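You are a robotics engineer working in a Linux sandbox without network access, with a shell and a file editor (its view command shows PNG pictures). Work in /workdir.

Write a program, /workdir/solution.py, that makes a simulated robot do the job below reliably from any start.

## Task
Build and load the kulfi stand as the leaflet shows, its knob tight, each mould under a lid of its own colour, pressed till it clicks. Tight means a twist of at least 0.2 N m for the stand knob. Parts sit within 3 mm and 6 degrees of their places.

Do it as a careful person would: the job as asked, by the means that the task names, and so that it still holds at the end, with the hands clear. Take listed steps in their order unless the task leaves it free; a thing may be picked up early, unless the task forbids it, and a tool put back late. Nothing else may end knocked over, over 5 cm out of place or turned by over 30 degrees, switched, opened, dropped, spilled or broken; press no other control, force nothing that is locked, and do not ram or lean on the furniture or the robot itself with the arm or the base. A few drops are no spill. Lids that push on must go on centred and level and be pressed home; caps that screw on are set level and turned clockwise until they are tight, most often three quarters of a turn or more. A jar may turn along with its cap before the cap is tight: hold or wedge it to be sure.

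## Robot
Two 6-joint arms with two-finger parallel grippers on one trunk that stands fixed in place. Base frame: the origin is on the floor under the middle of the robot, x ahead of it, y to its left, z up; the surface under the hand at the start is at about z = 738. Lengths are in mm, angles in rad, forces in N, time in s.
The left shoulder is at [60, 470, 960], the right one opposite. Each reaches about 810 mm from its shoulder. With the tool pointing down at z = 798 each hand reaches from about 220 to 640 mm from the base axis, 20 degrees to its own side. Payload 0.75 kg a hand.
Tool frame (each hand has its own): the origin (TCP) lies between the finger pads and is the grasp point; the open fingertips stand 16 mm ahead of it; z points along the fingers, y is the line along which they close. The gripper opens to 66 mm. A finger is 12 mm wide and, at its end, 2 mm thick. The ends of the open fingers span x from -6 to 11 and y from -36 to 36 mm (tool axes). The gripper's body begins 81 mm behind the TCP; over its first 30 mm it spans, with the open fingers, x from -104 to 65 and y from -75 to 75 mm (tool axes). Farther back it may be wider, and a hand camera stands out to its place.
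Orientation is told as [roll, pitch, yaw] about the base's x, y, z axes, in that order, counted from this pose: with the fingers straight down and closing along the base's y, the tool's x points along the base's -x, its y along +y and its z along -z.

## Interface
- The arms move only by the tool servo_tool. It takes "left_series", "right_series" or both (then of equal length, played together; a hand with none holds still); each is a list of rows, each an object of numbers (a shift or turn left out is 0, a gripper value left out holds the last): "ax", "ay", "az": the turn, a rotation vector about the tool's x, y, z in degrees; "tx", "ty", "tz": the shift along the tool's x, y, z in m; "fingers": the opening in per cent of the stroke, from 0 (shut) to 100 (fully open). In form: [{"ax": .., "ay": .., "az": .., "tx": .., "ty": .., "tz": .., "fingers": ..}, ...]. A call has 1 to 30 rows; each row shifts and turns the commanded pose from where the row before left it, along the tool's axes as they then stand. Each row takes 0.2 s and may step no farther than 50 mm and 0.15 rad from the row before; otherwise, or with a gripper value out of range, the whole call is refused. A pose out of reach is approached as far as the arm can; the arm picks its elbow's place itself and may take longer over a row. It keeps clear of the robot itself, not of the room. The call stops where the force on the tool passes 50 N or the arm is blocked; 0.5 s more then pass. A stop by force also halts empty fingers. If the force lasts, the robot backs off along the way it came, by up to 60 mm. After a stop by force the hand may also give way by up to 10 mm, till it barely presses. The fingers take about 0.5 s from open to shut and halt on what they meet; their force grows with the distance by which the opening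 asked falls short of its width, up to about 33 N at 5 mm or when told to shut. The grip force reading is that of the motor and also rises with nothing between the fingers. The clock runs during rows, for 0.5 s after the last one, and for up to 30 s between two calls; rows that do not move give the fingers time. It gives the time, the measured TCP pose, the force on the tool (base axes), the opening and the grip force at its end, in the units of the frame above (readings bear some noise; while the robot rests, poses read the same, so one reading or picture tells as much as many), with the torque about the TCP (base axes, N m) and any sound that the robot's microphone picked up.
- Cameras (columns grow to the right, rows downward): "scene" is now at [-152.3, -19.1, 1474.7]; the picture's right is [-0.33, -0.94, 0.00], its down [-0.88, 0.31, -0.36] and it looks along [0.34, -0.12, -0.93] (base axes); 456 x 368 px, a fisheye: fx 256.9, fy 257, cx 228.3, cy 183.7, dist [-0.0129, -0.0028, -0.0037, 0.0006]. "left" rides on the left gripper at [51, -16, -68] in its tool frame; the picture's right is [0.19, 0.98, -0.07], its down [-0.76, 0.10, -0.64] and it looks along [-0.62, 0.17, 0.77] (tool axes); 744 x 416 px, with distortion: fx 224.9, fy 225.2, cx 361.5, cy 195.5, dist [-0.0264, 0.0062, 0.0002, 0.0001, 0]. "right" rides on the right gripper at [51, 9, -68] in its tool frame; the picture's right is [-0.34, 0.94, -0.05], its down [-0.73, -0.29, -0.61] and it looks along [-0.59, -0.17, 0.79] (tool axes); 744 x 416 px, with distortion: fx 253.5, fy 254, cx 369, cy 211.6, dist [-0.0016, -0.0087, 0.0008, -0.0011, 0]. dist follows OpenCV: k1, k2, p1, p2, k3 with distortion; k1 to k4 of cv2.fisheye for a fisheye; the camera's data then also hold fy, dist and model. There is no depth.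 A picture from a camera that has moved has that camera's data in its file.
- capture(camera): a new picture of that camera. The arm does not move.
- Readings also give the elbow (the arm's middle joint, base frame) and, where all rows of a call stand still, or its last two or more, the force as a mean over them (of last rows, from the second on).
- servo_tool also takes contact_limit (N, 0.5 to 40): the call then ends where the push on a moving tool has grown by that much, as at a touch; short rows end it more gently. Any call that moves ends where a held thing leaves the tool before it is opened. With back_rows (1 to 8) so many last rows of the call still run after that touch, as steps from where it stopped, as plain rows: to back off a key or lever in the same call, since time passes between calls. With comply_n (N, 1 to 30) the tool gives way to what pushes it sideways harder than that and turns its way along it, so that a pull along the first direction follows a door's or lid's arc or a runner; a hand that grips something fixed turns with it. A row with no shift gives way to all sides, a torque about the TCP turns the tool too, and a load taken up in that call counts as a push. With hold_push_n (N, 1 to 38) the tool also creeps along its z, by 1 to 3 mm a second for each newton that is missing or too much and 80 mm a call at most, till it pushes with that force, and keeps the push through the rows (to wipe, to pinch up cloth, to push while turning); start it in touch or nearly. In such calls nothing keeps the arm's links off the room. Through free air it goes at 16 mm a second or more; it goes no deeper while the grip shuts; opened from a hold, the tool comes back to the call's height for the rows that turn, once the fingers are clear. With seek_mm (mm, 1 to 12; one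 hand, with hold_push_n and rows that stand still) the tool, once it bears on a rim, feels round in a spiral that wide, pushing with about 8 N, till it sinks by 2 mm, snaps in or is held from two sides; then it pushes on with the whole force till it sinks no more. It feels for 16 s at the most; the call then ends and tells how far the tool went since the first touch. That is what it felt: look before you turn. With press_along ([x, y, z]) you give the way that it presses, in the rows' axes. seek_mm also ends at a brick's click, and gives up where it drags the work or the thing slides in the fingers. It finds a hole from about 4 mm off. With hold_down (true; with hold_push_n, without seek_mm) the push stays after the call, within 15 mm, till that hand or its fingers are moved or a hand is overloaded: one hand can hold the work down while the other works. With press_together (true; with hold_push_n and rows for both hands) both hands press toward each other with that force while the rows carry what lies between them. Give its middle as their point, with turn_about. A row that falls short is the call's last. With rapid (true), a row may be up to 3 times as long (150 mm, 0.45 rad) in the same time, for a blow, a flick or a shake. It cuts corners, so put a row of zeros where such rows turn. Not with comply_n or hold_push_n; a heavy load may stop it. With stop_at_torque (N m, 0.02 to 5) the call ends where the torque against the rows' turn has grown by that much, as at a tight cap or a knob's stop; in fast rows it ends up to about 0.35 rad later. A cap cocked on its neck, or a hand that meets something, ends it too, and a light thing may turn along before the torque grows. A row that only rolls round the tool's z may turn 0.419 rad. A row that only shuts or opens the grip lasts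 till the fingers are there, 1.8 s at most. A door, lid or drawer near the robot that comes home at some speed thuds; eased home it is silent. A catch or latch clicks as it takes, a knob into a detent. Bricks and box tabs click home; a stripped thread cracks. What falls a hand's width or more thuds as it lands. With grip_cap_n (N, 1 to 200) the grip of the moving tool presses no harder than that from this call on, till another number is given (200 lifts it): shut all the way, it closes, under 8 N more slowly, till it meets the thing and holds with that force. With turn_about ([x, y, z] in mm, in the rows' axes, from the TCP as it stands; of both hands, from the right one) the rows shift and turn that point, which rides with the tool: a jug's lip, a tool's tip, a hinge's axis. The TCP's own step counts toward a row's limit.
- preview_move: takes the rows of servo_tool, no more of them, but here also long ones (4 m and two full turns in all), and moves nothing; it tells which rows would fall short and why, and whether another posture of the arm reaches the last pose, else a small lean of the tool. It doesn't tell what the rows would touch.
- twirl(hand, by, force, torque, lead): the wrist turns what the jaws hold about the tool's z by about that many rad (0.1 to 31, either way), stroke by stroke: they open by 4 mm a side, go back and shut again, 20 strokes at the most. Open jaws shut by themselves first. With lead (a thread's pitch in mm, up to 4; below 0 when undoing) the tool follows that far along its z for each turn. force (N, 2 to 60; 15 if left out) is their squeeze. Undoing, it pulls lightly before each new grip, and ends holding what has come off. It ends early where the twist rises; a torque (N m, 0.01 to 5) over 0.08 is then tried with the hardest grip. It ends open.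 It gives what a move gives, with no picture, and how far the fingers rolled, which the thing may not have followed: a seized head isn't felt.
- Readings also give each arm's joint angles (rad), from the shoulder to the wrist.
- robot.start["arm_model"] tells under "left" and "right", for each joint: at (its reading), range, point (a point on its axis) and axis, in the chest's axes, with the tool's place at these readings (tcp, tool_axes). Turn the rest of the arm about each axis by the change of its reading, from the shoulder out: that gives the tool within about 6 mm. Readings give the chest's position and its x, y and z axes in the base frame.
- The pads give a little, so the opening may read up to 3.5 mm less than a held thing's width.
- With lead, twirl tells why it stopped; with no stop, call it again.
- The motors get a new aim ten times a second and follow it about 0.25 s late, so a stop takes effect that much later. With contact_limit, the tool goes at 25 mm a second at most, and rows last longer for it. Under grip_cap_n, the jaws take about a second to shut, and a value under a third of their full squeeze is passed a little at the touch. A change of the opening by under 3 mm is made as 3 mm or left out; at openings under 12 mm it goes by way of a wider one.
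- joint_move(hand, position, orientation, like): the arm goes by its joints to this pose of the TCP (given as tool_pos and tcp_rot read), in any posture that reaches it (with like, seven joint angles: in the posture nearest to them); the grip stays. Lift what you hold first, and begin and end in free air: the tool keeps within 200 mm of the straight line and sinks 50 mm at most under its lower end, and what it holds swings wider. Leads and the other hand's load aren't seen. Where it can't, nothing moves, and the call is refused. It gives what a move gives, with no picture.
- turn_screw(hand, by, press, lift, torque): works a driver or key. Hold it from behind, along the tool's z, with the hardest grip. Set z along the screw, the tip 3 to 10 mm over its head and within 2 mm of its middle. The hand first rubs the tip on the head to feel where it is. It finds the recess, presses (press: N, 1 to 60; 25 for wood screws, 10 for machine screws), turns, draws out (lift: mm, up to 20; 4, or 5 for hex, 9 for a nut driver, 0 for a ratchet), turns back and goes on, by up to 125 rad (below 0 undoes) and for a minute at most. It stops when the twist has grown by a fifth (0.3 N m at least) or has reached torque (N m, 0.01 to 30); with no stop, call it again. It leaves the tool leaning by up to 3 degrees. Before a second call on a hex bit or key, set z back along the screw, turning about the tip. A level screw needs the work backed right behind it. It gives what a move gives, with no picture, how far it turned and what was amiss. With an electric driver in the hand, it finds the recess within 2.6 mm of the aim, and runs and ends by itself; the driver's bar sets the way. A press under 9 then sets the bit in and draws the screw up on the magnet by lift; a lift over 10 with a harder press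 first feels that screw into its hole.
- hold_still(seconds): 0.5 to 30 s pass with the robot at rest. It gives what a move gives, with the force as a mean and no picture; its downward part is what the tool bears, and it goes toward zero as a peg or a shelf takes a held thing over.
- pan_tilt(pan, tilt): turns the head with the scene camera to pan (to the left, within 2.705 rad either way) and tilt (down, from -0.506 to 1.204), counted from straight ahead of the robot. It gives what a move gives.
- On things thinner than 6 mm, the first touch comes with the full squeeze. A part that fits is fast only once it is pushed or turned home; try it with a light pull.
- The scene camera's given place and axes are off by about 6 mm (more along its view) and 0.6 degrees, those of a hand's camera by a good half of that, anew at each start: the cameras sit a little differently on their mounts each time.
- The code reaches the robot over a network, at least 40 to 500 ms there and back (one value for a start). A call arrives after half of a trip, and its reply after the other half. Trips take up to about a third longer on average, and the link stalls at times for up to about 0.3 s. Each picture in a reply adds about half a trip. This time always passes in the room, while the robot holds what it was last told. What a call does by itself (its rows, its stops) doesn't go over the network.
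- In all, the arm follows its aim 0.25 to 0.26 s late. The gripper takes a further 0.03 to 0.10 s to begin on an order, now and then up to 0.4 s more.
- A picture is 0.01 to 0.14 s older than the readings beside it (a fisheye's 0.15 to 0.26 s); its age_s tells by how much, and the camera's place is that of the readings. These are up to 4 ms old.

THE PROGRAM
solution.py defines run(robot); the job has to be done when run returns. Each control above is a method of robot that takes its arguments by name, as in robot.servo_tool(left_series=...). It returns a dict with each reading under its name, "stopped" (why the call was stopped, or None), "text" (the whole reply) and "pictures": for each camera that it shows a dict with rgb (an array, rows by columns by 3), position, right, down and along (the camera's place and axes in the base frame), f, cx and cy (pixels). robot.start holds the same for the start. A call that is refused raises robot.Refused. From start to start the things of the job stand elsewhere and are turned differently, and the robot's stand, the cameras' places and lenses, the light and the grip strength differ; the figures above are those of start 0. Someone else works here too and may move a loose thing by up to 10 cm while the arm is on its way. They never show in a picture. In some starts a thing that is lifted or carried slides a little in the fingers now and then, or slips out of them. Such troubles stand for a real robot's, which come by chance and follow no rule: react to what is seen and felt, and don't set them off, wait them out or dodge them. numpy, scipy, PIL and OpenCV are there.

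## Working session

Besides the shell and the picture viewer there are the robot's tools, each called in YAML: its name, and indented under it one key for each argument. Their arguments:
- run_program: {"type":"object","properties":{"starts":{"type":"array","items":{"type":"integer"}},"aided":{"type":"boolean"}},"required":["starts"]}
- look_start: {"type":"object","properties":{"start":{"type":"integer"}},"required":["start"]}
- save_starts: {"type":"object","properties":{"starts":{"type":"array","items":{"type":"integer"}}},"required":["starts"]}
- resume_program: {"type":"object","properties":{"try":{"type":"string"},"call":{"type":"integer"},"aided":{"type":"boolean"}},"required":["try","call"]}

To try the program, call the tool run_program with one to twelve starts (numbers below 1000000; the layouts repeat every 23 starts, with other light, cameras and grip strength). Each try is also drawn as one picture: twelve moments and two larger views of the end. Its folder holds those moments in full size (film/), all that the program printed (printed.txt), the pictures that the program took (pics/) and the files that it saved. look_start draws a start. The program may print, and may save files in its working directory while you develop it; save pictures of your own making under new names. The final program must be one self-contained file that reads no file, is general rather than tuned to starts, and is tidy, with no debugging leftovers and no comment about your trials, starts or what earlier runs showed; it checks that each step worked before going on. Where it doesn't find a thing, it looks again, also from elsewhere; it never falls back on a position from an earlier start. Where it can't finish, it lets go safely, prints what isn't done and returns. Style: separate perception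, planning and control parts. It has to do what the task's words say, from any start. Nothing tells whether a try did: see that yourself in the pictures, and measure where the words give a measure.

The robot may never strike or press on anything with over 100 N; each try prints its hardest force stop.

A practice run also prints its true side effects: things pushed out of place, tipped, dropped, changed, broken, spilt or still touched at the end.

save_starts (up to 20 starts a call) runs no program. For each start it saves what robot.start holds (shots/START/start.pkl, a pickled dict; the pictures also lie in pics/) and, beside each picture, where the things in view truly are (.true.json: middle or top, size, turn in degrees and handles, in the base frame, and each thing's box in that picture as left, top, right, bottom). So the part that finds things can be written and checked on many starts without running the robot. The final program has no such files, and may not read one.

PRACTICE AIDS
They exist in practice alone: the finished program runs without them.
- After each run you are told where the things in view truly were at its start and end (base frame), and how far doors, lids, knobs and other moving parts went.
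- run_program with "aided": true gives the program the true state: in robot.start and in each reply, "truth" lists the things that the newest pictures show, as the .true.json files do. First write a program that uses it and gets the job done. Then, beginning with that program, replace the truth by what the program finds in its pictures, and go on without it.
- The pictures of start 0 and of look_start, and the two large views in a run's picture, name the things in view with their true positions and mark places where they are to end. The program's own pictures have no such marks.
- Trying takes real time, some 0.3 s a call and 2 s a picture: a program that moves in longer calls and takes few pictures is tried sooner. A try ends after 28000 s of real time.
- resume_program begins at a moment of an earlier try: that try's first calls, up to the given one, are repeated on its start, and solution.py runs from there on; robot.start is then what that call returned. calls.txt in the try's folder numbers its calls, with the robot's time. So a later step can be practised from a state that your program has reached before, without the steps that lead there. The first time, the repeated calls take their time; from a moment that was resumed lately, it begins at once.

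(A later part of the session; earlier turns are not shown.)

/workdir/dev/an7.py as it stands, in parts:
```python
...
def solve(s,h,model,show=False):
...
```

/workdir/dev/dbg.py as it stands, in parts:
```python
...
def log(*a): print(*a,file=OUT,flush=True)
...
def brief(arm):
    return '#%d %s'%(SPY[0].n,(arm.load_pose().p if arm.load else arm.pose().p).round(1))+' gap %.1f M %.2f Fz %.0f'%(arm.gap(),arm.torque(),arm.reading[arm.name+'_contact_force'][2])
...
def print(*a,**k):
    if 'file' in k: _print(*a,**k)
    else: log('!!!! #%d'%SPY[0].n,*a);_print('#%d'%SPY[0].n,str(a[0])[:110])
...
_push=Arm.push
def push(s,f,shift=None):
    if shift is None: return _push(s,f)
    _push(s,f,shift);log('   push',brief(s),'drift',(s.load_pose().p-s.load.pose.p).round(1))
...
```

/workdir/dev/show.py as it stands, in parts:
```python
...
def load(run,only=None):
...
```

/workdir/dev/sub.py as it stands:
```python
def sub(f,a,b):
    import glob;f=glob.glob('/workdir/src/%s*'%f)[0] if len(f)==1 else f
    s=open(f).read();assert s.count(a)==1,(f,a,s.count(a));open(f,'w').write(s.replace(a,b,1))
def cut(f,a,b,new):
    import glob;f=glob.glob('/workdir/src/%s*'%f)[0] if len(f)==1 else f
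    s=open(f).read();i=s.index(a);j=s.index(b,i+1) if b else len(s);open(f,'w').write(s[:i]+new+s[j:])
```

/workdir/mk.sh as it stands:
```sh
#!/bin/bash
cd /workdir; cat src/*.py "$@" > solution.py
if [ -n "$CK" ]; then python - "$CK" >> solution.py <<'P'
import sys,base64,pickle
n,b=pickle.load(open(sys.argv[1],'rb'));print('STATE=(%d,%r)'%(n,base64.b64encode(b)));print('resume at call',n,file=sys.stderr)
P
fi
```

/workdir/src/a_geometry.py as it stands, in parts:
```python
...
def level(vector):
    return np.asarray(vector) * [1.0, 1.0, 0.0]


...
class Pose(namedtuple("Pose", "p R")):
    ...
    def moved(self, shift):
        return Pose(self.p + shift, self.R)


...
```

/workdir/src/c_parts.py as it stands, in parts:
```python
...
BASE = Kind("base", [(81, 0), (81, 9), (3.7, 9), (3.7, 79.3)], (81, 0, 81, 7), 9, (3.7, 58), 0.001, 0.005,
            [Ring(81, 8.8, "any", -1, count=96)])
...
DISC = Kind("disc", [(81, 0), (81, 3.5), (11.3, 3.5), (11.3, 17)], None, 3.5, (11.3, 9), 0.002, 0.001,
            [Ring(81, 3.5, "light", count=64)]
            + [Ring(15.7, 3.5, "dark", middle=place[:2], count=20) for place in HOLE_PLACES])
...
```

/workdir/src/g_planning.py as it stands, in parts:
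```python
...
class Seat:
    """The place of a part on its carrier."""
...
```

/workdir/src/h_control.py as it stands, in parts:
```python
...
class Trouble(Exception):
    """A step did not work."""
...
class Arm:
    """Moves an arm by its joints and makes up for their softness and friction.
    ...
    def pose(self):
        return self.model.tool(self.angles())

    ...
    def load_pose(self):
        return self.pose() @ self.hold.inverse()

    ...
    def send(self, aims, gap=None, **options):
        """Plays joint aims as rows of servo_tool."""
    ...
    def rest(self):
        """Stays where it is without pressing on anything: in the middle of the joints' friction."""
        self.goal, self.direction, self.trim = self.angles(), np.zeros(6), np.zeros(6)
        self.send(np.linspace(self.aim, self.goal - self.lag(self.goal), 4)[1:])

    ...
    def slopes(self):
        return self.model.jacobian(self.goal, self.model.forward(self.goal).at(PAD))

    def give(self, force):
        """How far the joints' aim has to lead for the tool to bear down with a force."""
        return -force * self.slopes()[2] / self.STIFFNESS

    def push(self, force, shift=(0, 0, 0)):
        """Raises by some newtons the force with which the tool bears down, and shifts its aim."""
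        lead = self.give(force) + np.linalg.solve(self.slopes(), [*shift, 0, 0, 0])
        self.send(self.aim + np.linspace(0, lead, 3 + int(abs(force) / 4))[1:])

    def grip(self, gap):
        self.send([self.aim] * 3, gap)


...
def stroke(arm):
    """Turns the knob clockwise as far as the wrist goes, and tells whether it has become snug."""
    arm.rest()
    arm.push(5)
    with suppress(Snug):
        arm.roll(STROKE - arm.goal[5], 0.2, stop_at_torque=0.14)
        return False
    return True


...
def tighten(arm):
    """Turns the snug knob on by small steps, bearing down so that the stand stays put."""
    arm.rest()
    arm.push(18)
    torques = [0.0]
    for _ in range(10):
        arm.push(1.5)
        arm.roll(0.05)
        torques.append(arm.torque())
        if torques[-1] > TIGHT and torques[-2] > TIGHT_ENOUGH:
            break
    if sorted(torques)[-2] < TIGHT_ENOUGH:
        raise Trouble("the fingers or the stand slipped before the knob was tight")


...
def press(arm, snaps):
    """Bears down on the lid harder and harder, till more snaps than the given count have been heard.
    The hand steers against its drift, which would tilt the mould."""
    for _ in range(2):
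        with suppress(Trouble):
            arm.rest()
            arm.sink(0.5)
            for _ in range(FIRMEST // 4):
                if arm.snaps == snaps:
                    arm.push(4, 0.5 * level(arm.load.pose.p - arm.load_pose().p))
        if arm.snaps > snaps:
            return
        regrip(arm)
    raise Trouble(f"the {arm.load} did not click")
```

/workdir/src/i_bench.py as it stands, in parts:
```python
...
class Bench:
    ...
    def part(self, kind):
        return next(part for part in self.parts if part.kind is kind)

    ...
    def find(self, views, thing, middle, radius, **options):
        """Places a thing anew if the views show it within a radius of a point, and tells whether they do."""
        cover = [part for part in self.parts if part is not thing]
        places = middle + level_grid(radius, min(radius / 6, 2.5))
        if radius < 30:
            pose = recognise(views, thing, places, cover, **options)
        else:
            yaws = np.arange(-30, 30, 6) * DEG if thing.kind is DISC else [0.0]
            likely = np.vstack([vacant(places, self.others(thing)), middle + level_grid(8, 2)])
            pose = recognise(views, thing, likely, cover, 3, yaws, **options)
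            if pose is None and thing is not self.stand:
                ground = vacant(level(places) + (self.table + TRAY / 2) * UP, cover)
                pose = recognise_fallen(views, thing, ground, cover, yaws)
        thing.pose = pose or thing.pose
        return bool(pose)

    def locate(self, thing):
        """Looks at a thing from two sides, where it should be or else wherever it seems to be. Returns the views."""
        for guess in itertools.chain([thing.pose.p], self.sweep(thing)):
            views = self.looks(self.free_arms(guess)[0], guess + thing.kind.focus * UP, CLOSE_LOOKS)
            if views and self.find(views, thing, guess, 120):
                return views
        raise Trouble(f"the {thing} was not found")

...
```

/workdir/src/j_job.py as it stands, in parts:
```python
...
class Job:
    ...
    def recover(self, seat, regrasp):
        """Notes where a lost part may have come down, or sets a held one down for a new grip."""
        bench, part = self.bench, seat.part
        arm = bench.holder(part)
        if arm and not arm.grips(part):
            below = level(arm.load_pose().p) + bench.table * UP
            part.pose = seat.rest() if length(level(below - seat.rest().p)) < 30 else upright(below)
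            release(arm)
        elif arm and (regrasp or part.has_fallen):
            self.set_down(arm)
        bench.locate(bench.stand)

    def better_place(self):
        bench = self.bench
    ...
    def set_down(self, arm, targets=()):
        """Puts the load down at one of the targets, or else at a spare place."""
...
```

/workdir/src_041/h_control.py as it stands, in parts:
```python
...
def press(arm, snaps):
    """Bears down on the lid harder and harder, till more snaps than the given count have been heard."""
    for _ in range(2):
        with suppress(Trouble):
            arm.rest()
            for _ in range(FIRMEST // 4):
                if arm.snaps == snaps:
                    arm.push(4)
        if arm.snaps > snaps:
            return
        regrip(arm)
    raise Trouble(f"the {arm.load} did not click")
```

```bash
cd /workdir/dev && python - <<'E'
from sub import *
cut('h','    def push(self, force','    def grip(self, gap)','''    def push(self, force, place):
        """Raises by some newtons the force with which the load bears down, steering against its drift off a place."""
        back = 0.5 * level(place.p - self.load_pose().p)
        lead = self.give(force) + np.linalg.solve(self.slopes(), [*back, 0, 0, 0])
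        self.send(self.aim + np.linspace(0, lead, 3 + int(force / 4))[1:])

''')
sub('h','    arm.push(5)\n','    arm.push(5, arm.load_pose())\n')
sub('h','''    arm.push(18)
    torques = [0.0]
    for _ in range(10):
        arm.push(1.5)
''','''    place, torques = arm.load_pose(), [0.0]
    for _ in range(3):
        arm.push(6, place)
    for _ in range(10):
        arm.push(1.5, place)
''')
sub('h','arm.push(4, 0.5 * level(arm.load.pose.p - arm.load_pose().p))','arm.push(4, arm.load.pose)')
sub('h','''have been heard.
    The hand steers against its drift, which would tilt the mould."""''','''have been heard."""''')
cut('/workdir/dev/dbg.py','def push(s,f',None,'''def push(s,f,place):
    _push(s,f,place)
    if f!=5: log('   push',brief(s),'drift',(s.load_pose().p-place.p).round(1))
Arm.push=push
''')
E
cd ..; ./mk.sh dev/dbg.py; python -c "print([(n,n%23) for n in range(179,210)])"
```

```text
[(179, 18), (180, 19), (181, 20), (182, 21), (183, 22), (184, 0), (185, 1), (186, 2), (187, 3), (188, 4), (189, 5), (190, 6), (191, 7), (192, 8), (193, 9), (194, 10), (195, 11), (196, 12), (197, 13), (198, 14), (199, 15), (200, 16), (201, 17), (202, 18), (203, 19), (204, 20), (205, 21), (206, 22), (207, 0), (208, 1), (209, 2)]
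```

run_program:
  starts: [192,193,194,195,197,198]

```text
start 192: the program ran to its end; ended at 1592 s after 751 calls; force stops 0; side effects: none; picture: runs/050_start192/film.png
truly, at the start (base frame, mm): kulfi stand base middle [537.0, 30.0, 780.0], turned -79.0 degrees; spacer tube middle [448.0, -187.0, 761.0], turned -40.0 degrees; mould holder disc middle [654.0, -305.0, 755.0], turned -115.0 degrees; mango kulfi mould middle [621.0, 259.0, 795.0], turned 110.0 degrees; rose kulfi mould middle [687.0, 181.0, 795.0], turned -6.0 degrees; pistachio kulfi mould middle [694.0, 330.0, 795.0], turned -44.0 degrees; mango kulfi mould middle [625.0, 333.0, 795.0], turned -143.0 degrees; rose kulfi mould middle [691.0, 255.0, 795.0], turned 143.0 degrees; pistachio kulfi mould middle [618.0, 184.0, 795.0], turned -21.0 degrees; stand knob middle [504.0, -298.0, 759.0], turned 43.0 degrees; yellow mould lid middle [546.0, 194.0, 757.0], turned -109.0 degrees; pink mould lid middle [557.0, 268.0, 757.0], turned -64.0 degrees; green mould lid middle [465.0, 403.0, 753.0], turned -122.0 degrees; yellow mould lid middle [479.0, 191.0, 757.0], turned 114.0 degrees; pink mould lid middle [470.0, 305.0, 757.0], turned -100.0 degrees; green mould lid middle [552.0, 401.0, 753.0], turned -138.0 degrees
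truly, at the end (base frame, mm): kulfi stand base middle [317.0, 22.0, 780.0], turned -82.0 degrees; mould holder disc middle [317.0, 23.0, 802.0], turned -60.0 degrees; pistachio kulfi mould middle [256.0, 22.0, 797.0], turned -132.0 degrees; mango kulfi mould middle [287.0, -31.0, 797.0], turned 171.0 degrees; rose kulfi mould middle [348.0, -32.0, 797.0], turned 62.0 degrees; pistachio kulfi mould middle [378.0, 23.0, 797.0], turned -42.0 degrees; stand knob middle [317.0, 22.0, 824.0], turned -155.0 degrees; yellow mould lid middle [347.0, 76.0, 848.0], turned -132.0 degrees; pink mould lid middle [286.0, 75.0, 848.0], turned -101.0 degrees; green mould lid middle [378.0, 23.0, 848.0], turned 172.0 degrees; yellow mould lid middle [287.0, -31.0, 848.0], turned 83.0 degrees; pink mould lid middle [348.0, -32.0, 848.0], turned -136.0 degrees; green mould lid middle [256.0, 22.0, 848.0], turned 142.0 degrees
#747 ALL DONE

start 193: the program ran to its end; ended at 1558 s after 749 calls; force stops 0; side effects: none; picture: runs/050_start193/film.png
truly, at the start (base frame, mm): kulfi stand base middle [470.0, 22.0, 786.0], turned -99.0 degrees; spacer tube middle [438.0, -325.0, 775.0], turned -62.0 degrees; mould holder disc middle [553.0, -266.0, 763.0], turned 160.0 degrees; pistachio kulfi mould middle [634.0, 346.0, 799.0], turned 69.0 degrees; mango kulfi mould middle [559.0, 287.0, 799.0], turned -170.0 degrees; rose kulfi mould middle [613.0, 208.0, 799.0], turned -102.0 degrees; pistachio kulfi mould middle [549.0, 218.0, 799.0], turned -121.0 degrees; mango kulfi mould middle [570.0, 355.0, 799.0], turned 100.0 degrees; rose kulfi mould middle [623.0, 277.0, 799.0], turned 146.0 degrees; stand knob middle [379.0, -231.0, 766.0], turned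 -69.0 degrees; green mould lid middle [397.0, 377.0, 761.0], turned 144.0 degrees; yellow mould lid middle [494.0, 229.0, 764.0], turned 14.0 degrees; pink mould lid middle [490.0, 287.0, 764.0], turned 22.0 degrees; green mould lid middle [496.0, 357.0, 764.0], turned -115.0 degrees; yellow mould lid middle [404.0, 177.0, 761.0], turned -26.0 degrees; pink mould lid middle [429.0, 304.0, 764.0], turned -1.0 degrees
truly, at the end (base frame, mm): kulfi stand base middle [309.0, 12.0, 786.0], turned -93.0 degrees; mould holder disc middle [309.0, 12.0, 806.0], turned -138.0 degrees; pistachio kulfi mould middle [352.0, 51.0, 801.0], turned 25.0 degrees; rose kulfi mould middle [254.0, 30.0, 801.0], turned -132.0 degrees; pistachio kulfi mould middle [267.0, -26.0, 801.0], turned -158.0 degrees; mango kulfi mould middle [322.0, -45.0, 801.0], turned 23.0 degrees; rose kulfi mould middle [364.0, -4.0, 801.0], turned 108.0 degrees; stand knob middle [309.0, 12.0, 827.0], turned 88.0 degrees; green mould lid middle [267.0, -26.0, 850.0], turned 95.0 degrees; yellow mould lid middle [297.0, 69.0, 850.0], turned -15.0 degrees; pink mould lid middle [254.0, 30.0, 850.0], turned -23.0 degrees; green mould lid middle [352.0, 51.0, 850.0], turned -141.0 degrees; yellow mould lid middle [322.0, -45.0, 850.0], turned -35.0 degrees; pink mould lid middle [364.0, -4.0, 850.0], turned -38.0 degrees; lid board middle [503.0, -258.0, 759.0], turned -86.0 degrees; mould board middle [533.0, 292.0, 764.0], turned -99.0 degrees
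#697 Fitting the green lid: the green lid is no longer where it was.
#745 ALL DONE

start 194: the program ran to its end; ended at 1621 s after 765 calls; force stops 0; side effects: none; picture: runs/050_start194/film.png
truly, at the start (base frame, mm): kulfi stand base middle [514.0, 14.0, 790.0], turned -90.0 degrees; spacer tube middle [454.0, -347.0, 778.0], turned 70.0 degrees; mould holder disc middle [562.0, -268.0, 764.0], turned 121.0 degrees; pistachio kulfi mould middle [649.0, 349.0, 805.0], turned -56.0 degrees; mango kulfi mould middle [577.0, 272.0, 805.0], turned -137.0 degrees; rose kulfi mould middle [649.0, 195.0, 805.0], turned 140.0 degrees; pistachio kulfi mould middle [577.0, 195.0, 805.0], turned -126.0 degrees; mango kulfi mould middle [577.0, 349.0, 805.0], turned 14.0 degrees; rose kulfi mould middle [649.0, 272.0, 805.0], turned -152.0 degrees; stand knob middle [380.0, -233.0, 768.0], turned -68.0 degrees; green mould lid middle [439.0, 368.0, 766.0], turned -75.0 degrees; yellow mould lid middle [477.0, 168.0, 766.0], turned -112.0 degrees; pink mould lid middle [517.0, 277.0, 766.0], turned -139.0 degrees; green mould lid middle [510.0, 339.0, 766.0], turned -17.0 degrees; yellow mould lid middle [396.0, 209.0, 763.0], turned 109.0 degrees; pink mould lid middle [438.0, 279.0, 766.0], turned -103.0 degrees
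truly, at the end (base frame, mm): kulfi stand base middle [321.0, 24.0, 790.0], turned -85.0 degrees; mould holder disc middle [321.0, 24.0, 812.0], turned 159.0 degrees; pistachio kulfi mould middle [371.0, 63.0, 807.0], turned -92.0 degrees; mango kulfi mould middle [312.0, 88.0, 807.0], turned 14.0 degrees; rose kulfi mould middle [262.0, 47.0, 807.0], turned 58.0 degrees; pistachio kulfi mould middle [272.0, -17.0, 807.0], turned -162.0 degrees; mango kulfi mould middle [332.0, -39.0, 807.0], turned -23.0 degrees; rose kulfi mould middle [381.0, 1.0, 807.0], turned 173.0 degrees; stand knob middle [321.0, 24.0, 835.0], turned -33.0 degrees; green mould lid middle [272.0, -17.0, 861.0], turned -129.0 degrees; yellow mould lid middle [312.0, 88.0, 861.0], turned -135.0 degrees; pink mould lid middle [262.0, 47.0, 861.0], turned 176.0 degrees; green mould lid middle [371.0, 63.0, 861.0], turned -57.0 degrees; yellow mould lid middle [332.0, -39.0, 861.0], turned -162.0 degrees; pink mould lid middle [381.0, 1.0, 861.0], turned -137.0 degrees; lid board middle [512.0, -262.0, 760.0], turned -80.0 degrees
#761 ALL DONE

start 195: the program ran to its end; ended at 1564 s after 731 calls; force stops 0; side effects: none; picture: runs/050_start195/film.png
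truly, at the start (base frame, mm): kulfi stand base middle [423.0, 17.0, 772.0], turned -24.0 degrees; spacer tube middle [445.0, -284.0, 761.0], turned 36.0 degrees; mould holder disc middle [577.0, -292.0, 747.0], turned -136.0 degrees; mango kulfi mould middle [619.0, 242.0, 787.0], turned 120.0 degrees; rose kulfi mould middle [691.0, 168.0, 787.0], turned 151.0 degrees; pistachio kulfi mould middle [687.0, 319.0, 787.0], turned 36.0 degrees; mango kulfi mould middle [617.0, 318.0, 787.0], turned -82.0 degrees; rose kulfi mould middle [689.0, 244.0, 787.0], turned -117.0 degrees; pistachio kulfi mould middle [620.0, 166.0, 787.0], turned -17.0 degrees; stand knob middle [394.0, -302.0, 751.0], turned 0.0 degrees; yellow mould lid middle [560.0, 155.0, 749.0], turned 75.0 degrees; pink mould lid middle [543.0, 226.0, 749.0], turned -152.0 degrees; green mould lid middle [455.0, 348.0, 747.0], turned -126.0 degrees; yellow mould lid middle [483.0, 155.0, 749.0], turned -96.0 degrees; pink mould lid middle [438.0, 259.0, 746.0], turned -45.0 degrees; green mould lid middle [550.0, 324.0, 749.0], turned 94.0 degrees
truly, at the end (base frame, mm): kulfi stand base middle [320.0, 16.0, 772.0], turned -17.0 degrees; mould holder disc middle [320.0, 16.0, 794.0], turned -98.0 degrees; mango kulfi mould middle [329.0, 78.0, 789.0], turned 47.0 degrees; rose kulfi mould middle [271.0, 54.0, 789.0], turned 37.0 degrees; pistachio kulfi mould middle [263.0, -7.0, 789.0], turned 14.0 degrees; mango kulfi mould middle [312.0, -46.0, 789.0], turned -105.0 degrees; rose kulfi mould middle [369.0, -22.0, 789.0], turned 168.0 degrees; pistachio kulfi mould middle [378.0, 41.0, 789.0], turned -38.0 degrees; stand knob middle [320.0, 16.0, 817.0], turned -34.0 degrees; yellow mould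 lid middle [329.0, 78.0, 842.0], turned 53.0 degrees; pink mould lid middle [271.0, 54.0, 842.0], turned 178.0 degrees; green mould lid middle [378.0, 41.0, 842.0], turned 176.0 degrees; yellow mould lid middle [312.0, -46.0, 842.0], turned -119.0 degrees; pink mould lid middle [369.0, -22.0, 842.0], turned 30.0 degrees; green mould lid middle [263.0, -7.0, 842.0], turned 42.0 degrees; lid board middle [531.0, -280.0, 743.0], turned -99.0 degrees
#727 ALL DONE

start 197: the program ran to its end; ended at 1589 s after 771 calls; force stops 0; side effects: none; picture: runs/050_start197/film.png
truly, at the start (base frame, mm): kulfi stand base middle [479.0, 14.0, 790.0], turned -87.0 degrees; spacer tube middle [443.0, -228.0, 779.0], turned -97.0 degrees; mould holder disc middle [575.0, -335.0, 766.0], turned -40.0 degrees; rose kulfi mould middle [628.0, 163.0, 805.0], turned -127.0 degrees; mango kulfi mould middle [581.0, 252.0, 805.0], turned 2.0 degrees; pistachio kulfi mould middle [667.0, 305.0, 805.0], turned 25.0 degrees; rose kulfi mould middle [647.0, 234.0, 805.0], turned -58.0 degrees; mango kulfi mould middle [601.0, 323.0, 805.0], turned -138.0 degrees; pistachio kulfi mould middle [562.0, 181.0, 805.0], turned 23.0 degrees; stand knob middle [393.0, -307.0, 770.0], turned 172.0 degrees; pink mould lid middle [522.0, 278.0, 768.0], turned 48.0 degrees; yellow mould lid middle [496.0, 212.0, 768.0], turned -139.0 degrees; green mould lid middle [422.0, 394.0, 760.0], turned 53.0 degrees; pink mould lid middle [459.0, 289.0, 768.0], turned 110.0 degrees; yellow mould lid middle [436.0, 222.0, 768.0], turned 120.0 degrees; green mould lid middle [543.0, 343.0, 768.0], turned -29.0 degrees
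truly, at the end (base frame, mm): kulfi stand base middle [324.0, 23.0, 790.0], turned -88.0 degrees; mould holder disc middle [325.0, 23.0, 812.0], turned 39.0 degrees; pistachio kulfi mould middle [269.0, 45.0, 807.0], turned 3.0 degrees; rose kulfi mould middle [278.0, -14.0, 807.0], turned -87.0 degrees; mango kulfi mould middle [335.0, -36.0, 807.0], turned -177.0 degrees; pistachio kulfi mould middle [382.0, 2.0, 807.0], turned 0.0 degrees; stand knob middle [324.0, 23.0, 833.0], turned 44.0 degrees; pink mould lid middle [373.0, 62.0, 858.0], turned 18.0 degrees; yellow mould lid middle [316.0, 84.0, 858.0], turned -162.0 degrees; green mould lid middle [382.0, 2.0, 858.0], turned -60.0 degrees; pink mould lid middle [278.0, -14.0, 858.0], turned 63.0 degrees; yellow mould lid middle [335.0, -36.0, 858.0], turned 90.0 degrees; green mould lid middle [269.0, 45.0, 858.0], turned -75.0 degrees; lid board middle [488.0, -273.0, 762.0], turned -65.0 degrees; mould board middle [557.0, 259.0, 768.0], turned -105.0 degrees
#767 ALL DONE

start 198: the program ran to its end; ended at 1946 s after 921 calls; force stops 0; side effects: none; picture: runs/050_start198/film.png
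truly, at the start (base frame, mm): kulfi stand base middle [490.0, 130.0, 777.0], turned -104.0 degrees; spacer tube middle [445.0, -87.0, 765.0], turned -160.0 degrees; mould holder disc middle [554.0, -119.0, 751.0], turned 161.0 degrees; mango kulfi mould middle [545.0, 382.0, 791.0], turned 24.0 degrees; pistachio kulfi mould middle [596.0, 474.0, 791.0], turned 82.0 degrees; rose kulfi mould middle [633.0, 325.0, 791.0], turned 149.0 degrees; mango kulfi mould middle [526.0, 457.0, 791.0], turned 1.0 degrees; pistachio kulfi mould middle [564.0, 308.0, 791.0], turned -42.0 degrees; rose kulfi mould middle [615.0, 400.0, 791.0], turned 99.0 degrees; stand knob middle [429.0, -171.0, 755.0], turned -100.0 degrees; yellow mould lid middle [494.0, 297.0, 753.0], turned 23.0 degrees; green mould lid middle [398.0, 434.0, 753.0], turned 96.0 degrees; pink mould lid middle [483.0, 370.0, 753.0], turned 121.0 degrees; yellow mould lid middle [423.0, 260.0, 753.0], turned -6.0 degrees; green mould lid middle [468.0, 437.0, 753.0], turned 68.0 degrees; pink mould lid middle [410.0, 340.0, 753.0], turned 5.0 degrees
truly, at the end (base frame, mm): kulfi stand base middle [321.0, 22.0, 777.0], turned -86.0 degrees; mould holder disc middle [321.0, 23.0, 799.0], turned -169.0 degrees; mango kulfi mould middle [545.0, 382.0, 791.0], turned 24.0 degrees; pistachio kulfi mould middle [596.0, 474.0, 791.0], turned 82.0 degrees; rose kulfi mould middle [633.0, 325.0, 791.0], turned 149.0 degrees; mango kulfi mould middle [526.0, 457.0, 791.0], turned 1.0 degrees; pistachio kulfi mould middle [564.0, 308.0, 791.0], turned -42.0 degrees; rose kulfi mould middle [615.0, 400.0, 791.0], turned 99.0 degrees; stand knob middle [428.0, -220.0, 755.0], turned -89.0 degrees; yellow mould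 lid middle [494.0, 297.0, 753.0], turned 23.0 degrees; green mould lid middle [398.0, 434.0, 753.0], turned 96.0 degrees; pink mould lid middle [483.0, 370.0, 753.0], turned 121.0 degrees; yellow mould lid middle [423.0, 260.0, 753.0], turned -6.0 degrees; green mould lid middle [468.0, 437.0, 753.0], turned 68.0 degrees; pink mould lid middle [410.0, 340.0, 753.0], turned 5.0 degrees; mould board middle [520.0, 376.0, 753.0], turned -76.0 degrees
#170 Fitting the disc: it does not show on its seat.
#254 Fitting the disc: the stand was not found.
#342 Fitting the disc: the stand was not found.
#425 Fitting the disc: the stand was not found.
#513 Fitting the disc: the stand was not found.
#596 Fitting the disc: the stand was not found.
#684 Fitting the disc: the stand was not found.
#773 Fitting the disc: the stand was not found.
#847 Fitting the disc: the stand was not found.
#917 Fitting the disc: the stand was not found.
#917 STOP the disc could not be fitted
```

```bash
cd /workdir; python dev/t37.py 050 | head -8; awk '/===== 2/,0' runs/050_start198/out.txt | grep -v "settle" | cut -c1-150 | head -40; cd dev; python show.py 050_start198 250 2 170f
```

```text
30 [1.8 2.6 4.  5.1] [0 0 2 2 2 2 3 7 6 4 2]
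7.4 50:197 576 n 6 F 16 lean 10 R568 lower-mould -1.9 2.2 press-mould -6.8 2.9 seen -3.7 4.4 tilt None
7.0 50:197 534 n 7 F 19 lean 9 R564 lower-mould 1.3 0.1 press-mould -6.2 3.2 seen -5.2 3.7 tilt None
5.2 50:193 553 n 9 F 25 lean 7 R570 lower-mould -0.7 2.3 press-mould -5.1 0.7 seen 0.2 1.0 tilt None
5.1 50:192 575 n 10 F 27 lean 12 R574 lower-mould 2.2 1.2 press-mould -4.8 1.7 seen 2.0 0.3 tilt None
4.6 50:192 615 n 8 F 21 lean 0 R548 lower-mould -0.9 0.3 press-mould -4.6 -0.3 seen -0.4 -0.9 tilt None
4.5 50:194 507 n 10 F 27 lean 4 R562 lower-mould 1.1 1.6 press-mould -4.5 -0.2 seen -0.3 -0.6 tilt None
4.5 50:194 562 n 9 F 26 lean 6 R572 lower-mould 1.3 2.3 press-mould -4.2 1.4 seen 0.4 2.3 tilt None
===== 2 disc t=258
  fit recognise disc [128, 131] sup 0.96 seen 0.83 p [ 539.9 -142.7  743. ] d [-0.4  0.7  0.1] ax [-0.3  0.2]
  fit recognise disc [128, 131] sup 0.96 seen 0.83 p [ 539.9 -142.7  743. ] d [-0.4 -1.8  0.1] ax [-0.3  0.2]
  fit recognise disc [128, 131] sup 0.96 seen 0.83 p [ 539.9 -142.7  743. ] d [-0.4  3.2  0.1] ax [-0.3  0.2]
  fit recognise disc [134] sup 1.00 seen 0.70 p [ 540.1 -142.9  742.6] d [-1.2 -0.1 -0.4] ax [-0.3  0.2]
  fit recognise disc [128, 131, 134] sup 0.97 seen 0.79 p [ 540.  -142.8  742.9] d [-0.1 -0.6  0.3] ax [-0.3  0.2]
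  take r 7 calls #141 [ 540.  -142.8  742.9] gap 23.6 M -0.01 Fz 3 lean 1 T None
  fit find_hold disc [144] sup 0.76 seen 0.48 p [ 411.4 -135.6  842.2] d [-1.2  0.8 -0.4] ax [ 0.2 -0.1]
  fit recognise stand [144] sup 0.79 seen 0.50 p [320.9  21.9 734.7] d [1.4 1.7 0. ] ax [-0.5  0.3]
   peck #151 [316.1  24.5 819.2] gap 23.4 M 0.01 Fz 7
   peck #157 [319.6  22.1 819.2] gap 23.4 M 0.02 Fz 8
   peck #162 [319.2  22.8 815.8] gap 23.4 M -0.01 Fz 3
  enter r 16 calls #162 [319.2  22.8 815.8] gap 23.4 M -0.01 Fz 3 to [320.9  21.9 820.9]
  lower r 3 calls #165 [319.9  24.4 789. ] gap 23.4 M -0.05 Fz 14 to [319.2  22.8 788.8]
  fit recognise stand [170] sup 1.00 seen 0.01 p [322.   29.1 734.7] d [ 1.1 -0.3  0. ] ax [0. 0.]
  fit recognise disc [170] sup 0.84 seen 0.70 p [319.2  24.6 787.9] d [ 2.3  2.7 -2.7] ax [-0.5  0.5]
!!!! #170 Fitting the disc: it does not show on its seat.
  fit recognise stand [175, 178] sup 0.25 seen 0.46 p [373.  -26.8 738.1] d [-5.4  6.2  3.5] ax [ 0. -0.]
  fit recognise stand [175, 178] sup 0.27 seen 0.11 p [383.2 -33.4 728.9] d [ 4.8 -2.8 -5.8] ax [ 0. -0.]
  fit recognise stand [175, 178] sup 0.24 seen 0.45 p [373.7 -26.5 737.8] d [-4.7  6.6  3.1] ax [ 0. -0.]
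  fit recognise stand [181, 184] sup 0.23 seen 0.27 p [392.8  13.8 726.9] d [ 1.9 -5.6 -9.5] ax [0. 0.]
  fit recognise stand [181, 184] sup 0.24 seen 0.28 p [398.7  12.3 722.9] d [  7.8  -7.1 -13.5] ax [0. 0.]
  fit recognise stand [181, 184] sup 0.25 seen 0.26 p [393.6  13.8 726.2] d [  2.8  -5.6 -10.2] ax [0. 0.]
  fit recognise stand [187, 190] sup 0.26 seen 0.61 p [267.1  78.8 739.6] d [-0.4 -1.2  3.1] ax [0.1 0.1]
  fit recognise stand [187, 190] sup 0.29 seen 0.61 p [267.4  78.7 738.6] d [-0.1 -1.3  2.1] ax [ 0.1 -0. ]
  fit recognise stand [187, 190] sup 0.25 seen 0.61 p [269.2  80.1 738.6] d [-0.8  0.1  2.2] ax [0.1 0. ]
  fit recognise stand [195, 198] sup 0.26 seen 0.66 p [257.8 -45.3 736.5] d [ 0.3 -0.3  0.1] ax [ 0.1 -0. ]
  fit recognise stand [195, 198] sup 0.31 seen 0.65 p [257.7 -45.5 736.6] d [ 0.2 -0.5  0.2] ax [ 0. -0.]
  fit recognise stand [195, 198] sup 0.29 seen 0.66 p [257.6 -45.  735.7] d [ 0.1  2.5 -0.8] ax [ 0.1 -0. ]
  fit recognise stand [203, 206] sup 0.27 seen 0.95 p [435.6 328.9 739.6] d [-4.4 -1.1  3.2] ax [ 0.1 -0. ]
  fit recognise stand [203, 206] sup 0.29 seen 0.95 p [434.6 328.9 739.9] d [-5.4 -1.1  3.4] ax [ 0. -0.]
  fit recognise stand [203, 206] sup 0.28 seen 0.95 p [431.  328.3 741.8] d [-9.  -1.7  5.3] ax [-0.  0.]
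  fit recognise stand [209, 212] sup 0.37 seen 0.71 p [722.8 146.8 735.2] d [-2.2 -0.7 -1.2] ax [ 0. -0.]
  fit recognise stand [209, 212] sup 0.37 seen 0.69 p [723.7 146.6 734.8] d [-1.3 -0.9 -1.6] ax [ 0.  -0.1]
  fit recognise stand [209, 212] sup 0.39 seen 0.69 p [722.5 146.4 735.5] d [-2.5 -1.1 -0.9] ax [ 0.  -0.1]
  fit recognise stand [217, 220] sup 0.17 seen 1.00 p [ 611.6 -176.6  733.4] d [ 4.1  3.4 -3. ] ax [ 0. -0.]
  fit recognise stand [217, 220] sup 0.18 seen 1.00 p [ 610.3 -176.6  734.2] d [ 2.8  3.4 -2.2] ax [ 0. -0.]
  fit recognise stand [217, 220] sup 0.17 seen 1.00 p [ 611.7 -176.6  733. ] d [ 4.2  3.4 -3.4] ax [ 0. -0.]
  fit recognise stand [225, 228] sup 0.29 seen 0.54 p [611.1 361.9 737.4] d [-1.4 -0.6  1. ] ax [-0.1  0. ]
  fit recognise stand [225, 228] sup 0.20 seen 0.52 p [612.4 361.3 737.4] d [-0.1 -1.2  1. ] ax [-0.1  0.1]
```

View /workdir/v/a.png

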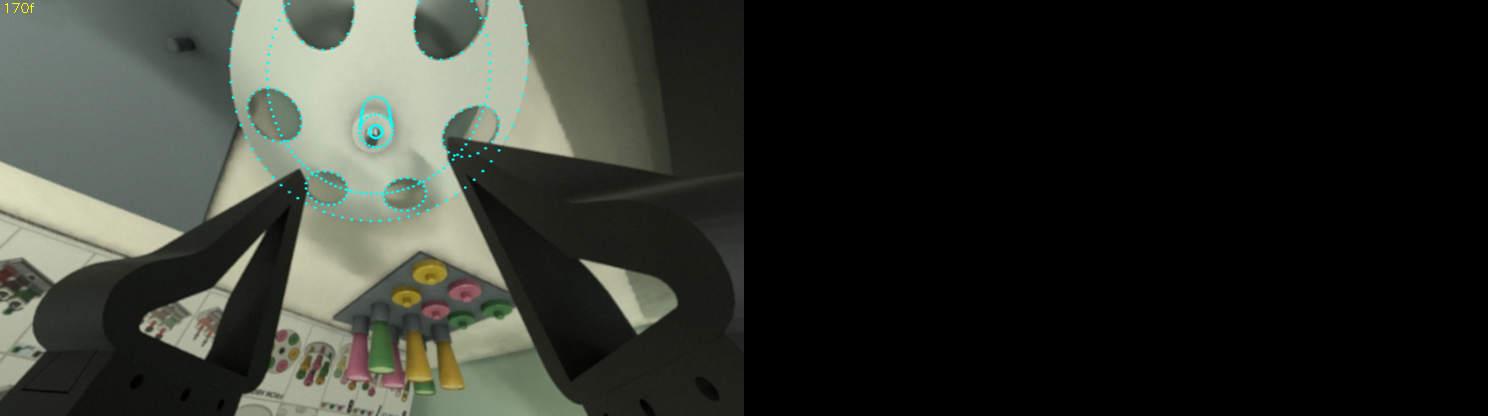

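```bash
cd /workdir && awk '/===== 10/,/===== 12/' runs/050_start197/out.txt | grep -v "settle" | grep -v "lid \[[0-9]*," | cut -c1-150 | head -50;  awk '/===== 11/,/===== 12/' runs/050_start192/out.txt | grep "lower\|push\|take"; awk '/===== 3/,/===== 4/' runs/050_start192/out.txt | grep "push"
```

```text
===== 10 green lid t=1046
  fit recognise green lid [508] sup 0.89 seen 1.00 p [416.6 399.4 743.1] d [-0.4 -0.1 -0.2] ax [0.7 1.8]
  take l 7 calls #515 [416.7 399.3 743.5] gap 12.4 M -0.04 Fz 5 lean 9 T None
  fit find_hold green lid [519] sup 1.00 seen 0.64 p [420.4  35.4 869.6] d [ 0.7  0.2 -0.7] ax [ 0.3 -0.2]
  fit recognise stand [519] sup 0.69 seen 0.30 p [324.6  18.6 747.7] d [ 0.3 -0.4  0. ] ax [0.1 0.2]
  fit recognise green mould [519] sup 0.73 seen 0.96 p [379.1  -2.4 756. ] d [ 1.1  1.3 -0. ] ax [0.1 0.5]
   peck #523 [382.5   1.  850.9] gap 12.4 M -0.01 Fz 6
   peck #526 [379.6   0.5 846.6] gap 12.4 M 0.05 Fz 0
  enter l 5 calls #526 [379.6   0.5 846.6] gap 12.4 M 0.05 Fz 0 to [379.2  -1.6 850.9]
  lower l 1 calls #527 [379.9  -3.4 844.7] gap 12.4 M -0.07 Fz 14 to [379.6   0.4 845.1]
   peck #529 [379.9  -3.1 845. ] gap 12.4 M -0.02 Fz 6
   push #530 [379.5  -2.1 844.8] gap 12.4 M -0.01 Fz 14 drift [-0.1 -2.5 -0.3]
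   push #531 [380.   -0.3 844.7] gap 12.4 M -0.04 Fz 15 drift [ 0.4 -0.8 -0.5]
   push #532 [378.8   1.7 843.9] gap 12.4 M -0.03 Fz 15 drift [-0.9  1.3 -1.2]
   push #533 [378.6   1.8 843.8] gap 12.4 M -0.05 Fz 19 drift [-1.   1.4 -1.4]
   #534 servo_tool: heard: snap
   push #534 [378.2   4.5 843.2] gap 12.4 M 0.01 Fz 19 drift [-1.5  4.1 -1.9]
  press l 7 calls #534 [378.2   4.5 843.2] gap 12.4 M 0.01 Fz 19
  fit recognise stand [539] sup 0.82 seen 0.19 p [325.1  23.  747.7] d [-2.  -0.7  0. ] ax [0.  0.1]
  fit recognise green lid [539] sup 0.83 seen 1.00 p [379.2   4.  843.7] d [ 0.4  0.3 -1.4] ax [-0.1  0.1]
  done None None
CK 11 539 t=955
===== 11 yellow lid t=1120
  fit recognise yellow lid [548] sup 0.94 seen 1.00 p [430.1 228.2 754.6] d [-1.4  0.1  1.4] ax [1.5 0.8]
  take l 7 calls #555 [431.2 228.1 753.1] gap 12.4 M 0.03 Fz 5 lean 10 T None
  fit find_hold yellow lid [558] sup 0.96 seen 0.64 p [307.2 -81.4 871.2] d [ 2.1  1.1 -0.8] ax [-0.  -0.5]
  fit recognise stand [558] sup 0.73 seen 0.20 p [325.   23.2 747.7] d [-0.1  0.2 -0. ] ax [-0.  0.]
  fit recognise yellow mould [558] sup 0.71 seen 0.96 p [331.2 -37.2 758. ] d [-0.7 -1.4  0. ] ax [0.7 1.1]
   peck #564 [335.4 -32.  851.3] gap 12.4 M -0.02 Fz 4
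   peck #569 [331.1 -32.7 845.7] gap 12.4 M -0.02 Fz 2
  enter l 9 calls #569 [331.1 -32.7 845.7] gap 12.4 M -0.02 Fz 2 to [332.5 -35.3 852.9]
  lower l 1 calls #570 [332.2 -34.5 846.5] gap 12.4 M 0.04 Fz 2 to [331.1 -32.8 845.5]
   peck #572 [332.3 -34.4 846.1] gap 12.4 M 0.01 Fz 3
   push #573 [331.5 -33.7 845.7] gap 12.4 M 0.03 Fz 7 drift [ 0.4 -0.8  0.2]
   push #574 [331.6 -32.7 844.9] gap 12.4 M -0.04 Fz 14 drift [ 0.5  0.2 -0.6]
   push #575 [331.6 -32.3 844.7] gap 12.4 M -0.03 Fz 15 drift [ 0.5  0.6 -0.7]
   #576 servo_tool: heard: snap
   push #576 [330.5 -29.8 844. ] gap 12.4 M -0.08 Fz 16 drift [-0.6  3.  -1.5]
  press l 6 calls #576 [330.5 -29.8 844. ] gap 12.4 M -0.08 Fz 16
  fit recognise stand [581] sup 0.73 seen 0.24 p [324.2  25.1 747.7] d [-0.8 -0.6  0. ] ax [-0.1  0.1]
  fit recognise yellow lid [581] sup 0.89 seen 0.97 p [333.3 -31.9 844.3] d [ 0.6 -0.4 -2.8] ax [0.1 0.4]
  done None None
CK 12 581 t=1027
===== 12 pink lid t=1203
  take l 7 calls #547 [475.2 305.1 744.2] gap 12.6 M 0.00 Fz 4 lean 12 T None
  lower l 1 calls #565 [353.8 -31.2 833.9] gap 12.6 M 0.04 Fz 2 to [353.5 -28.3 833.5]
   push #568 [353.6 -30.8 833.4] gap 12.6 M -0.02 Fz 10 drift [ 0.1 -2.5 -0. ]
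   push #569 [352.7 -29.4 833.5] gap 12.6 M 0.01 Fz 14 drift [-0.8 -1.1  0.1]
   push #570 [352.6 -28.7 833.2] gap 12.6 M -0.03 Fz 18 drift [-1.  -0.4 -0.3]
   push #571 [351.8 -27.6 833.3] gap 12.6 M 0.09 Fz 19 drift [-1.7  0.7 -0.1]
   push #572 [351.  -26.7 833.1] gap 12.6 M 0.06 Fz 22 drift [-2.5  1.6 -0.4]
   push #573 [350.9 -25.9 833.3] gap 12.6 M 0.03 Fz 22 drift [-2.7  2.4 -0.2]
   push #574 [350.6 -25.4 833. ] gap 12.6 M 0.09 Fz 25 drift [-2.9  2.9 -0.4]
   push #575 [350.7 -24.9 832.4] gap 12.6 M -0.01 Fz 27 drift [-2.9  3.4 -1.1]
   push #270 [321.5  22.6 810.2] gap 26.3 M -0.10 Fz 1 drift [ 0.1 -0.   0. ]
   push #271 [321.5  22.5 810.2] gap 26.3 M -0.11 Fz 2 drift [ 0.2 -0.1 -0. ]
   push #272 [321.6  22.5 810.2] gap 26.3 M -0.11 Fz 7 drift [ 0.2 -0.1  0. ]
   push #273 [321.6  22.5 810.2] gap 26.3 M -0.10 Fz 9 drift [ 0.2 -0.1  0. ]
   push #275 [321.6  22.5 810.2] gap 26.3 M 0.17 Fz 11 drift [ 0.2 -0.2 -0. ]
   push #277 [321.6  22.3 810.2] gap 26.3 M 0.28 Fz 7 drift [ 0.2 -0.4  0. ]
   push #279 [321.3  21.7 810.4] gap 25.9 M 0.20 Fz 9 drift [-0.1 -0.9  0.2]
   push #281 [321.4  21.2 810.4] gap 26.3 M 0.21 Fz 9 drift [-0.  -1.4  0.2]
   push #283 [321.3  21.2 810.1] gap 26.3 M 0.17 Fz 11 drift [-0.1 -1.5 -0.1]
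   push #285 [321.2  21.  809.8] gap 26.3 M 0.30 Fz 12 drift [-0.2 -1.6 -0.4]
```

```bash
cd /workdir/dev && python - <<'E'
from sub import *
sub('h','back = 0.5 * level','back = 0.6 * level')
sub('i','''        thing.pose = pose or thing.pose
        return bool(pose)''','''        thing.pose = pose or thing.pose
        if pose and thing is self.part(DISC):
            self.align_stand()
        return bool(pose)

    def align_stand(self):
        """A disc at the height of its seat hides the stand, but tells where that is."""
        off = self.part(DISC).pose.p - Seat(self.part(DISC), self.part(BASE)).rest().p
        if abs(off[2]) < 10:
            self.stand.pose = self.stand.pose.moved(level(off))''')
sub('j','''            self.set_down(arm)
        bench.locate(bench.stand)
''','''            self.set_down(arm)
        if part.kind is not DISC:
            bench.locate(bench.stand)
''')
sub('j','''"""Notes where a lost part may have come down, or sets a held one down for a new grip."""''','''"""Notes where a lost part may have come down, or sets a held one down for a new grip.
        Then looks for the stand, unless the disc may be hiding it."""''')
E
cd ..; grep -n "def check" -A8 src/j_job.py
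```

```text
212:    def check(self, arm, seat):
213-        """Looks whether the part that the hand has just let go of sits on its seat."""
214-        views = [arm.look()]
215-        self.bench.find(views, self.bench.stand, self.bench.stand.pose.p, 20, free_height=False)
216-        if not (self.bench.find(views, seat.part, seat.rest().p, 4, tilt=0.01) and seat.is_taken(within=3.0)):
217-            raise Trouble("it does not show on its seat")
218-
219-    def withdraw(self):
220-        """Sets down whatever is still held and takes the hands clear."""
```

```bash
cd /workdir && cat > dev/failcheck.py <<'E'
_check=Job.check;FAILED=set()
def check(s,arm,seat):
    if seat.part.kind.name not in FAILED:
        FAILED.add(seat.part.kind.name);raise Trouble("check failed on purpose")
    _check(s,arm,seat)
Job.check=check
E
CK=runs/050_start198/ck_2.pkl ./mk.sh dev/dbg.py dev/failcheck.py; ./mk.sh dev/dbg.py dev/failcheck.py
```

```text
resume at call 125
```

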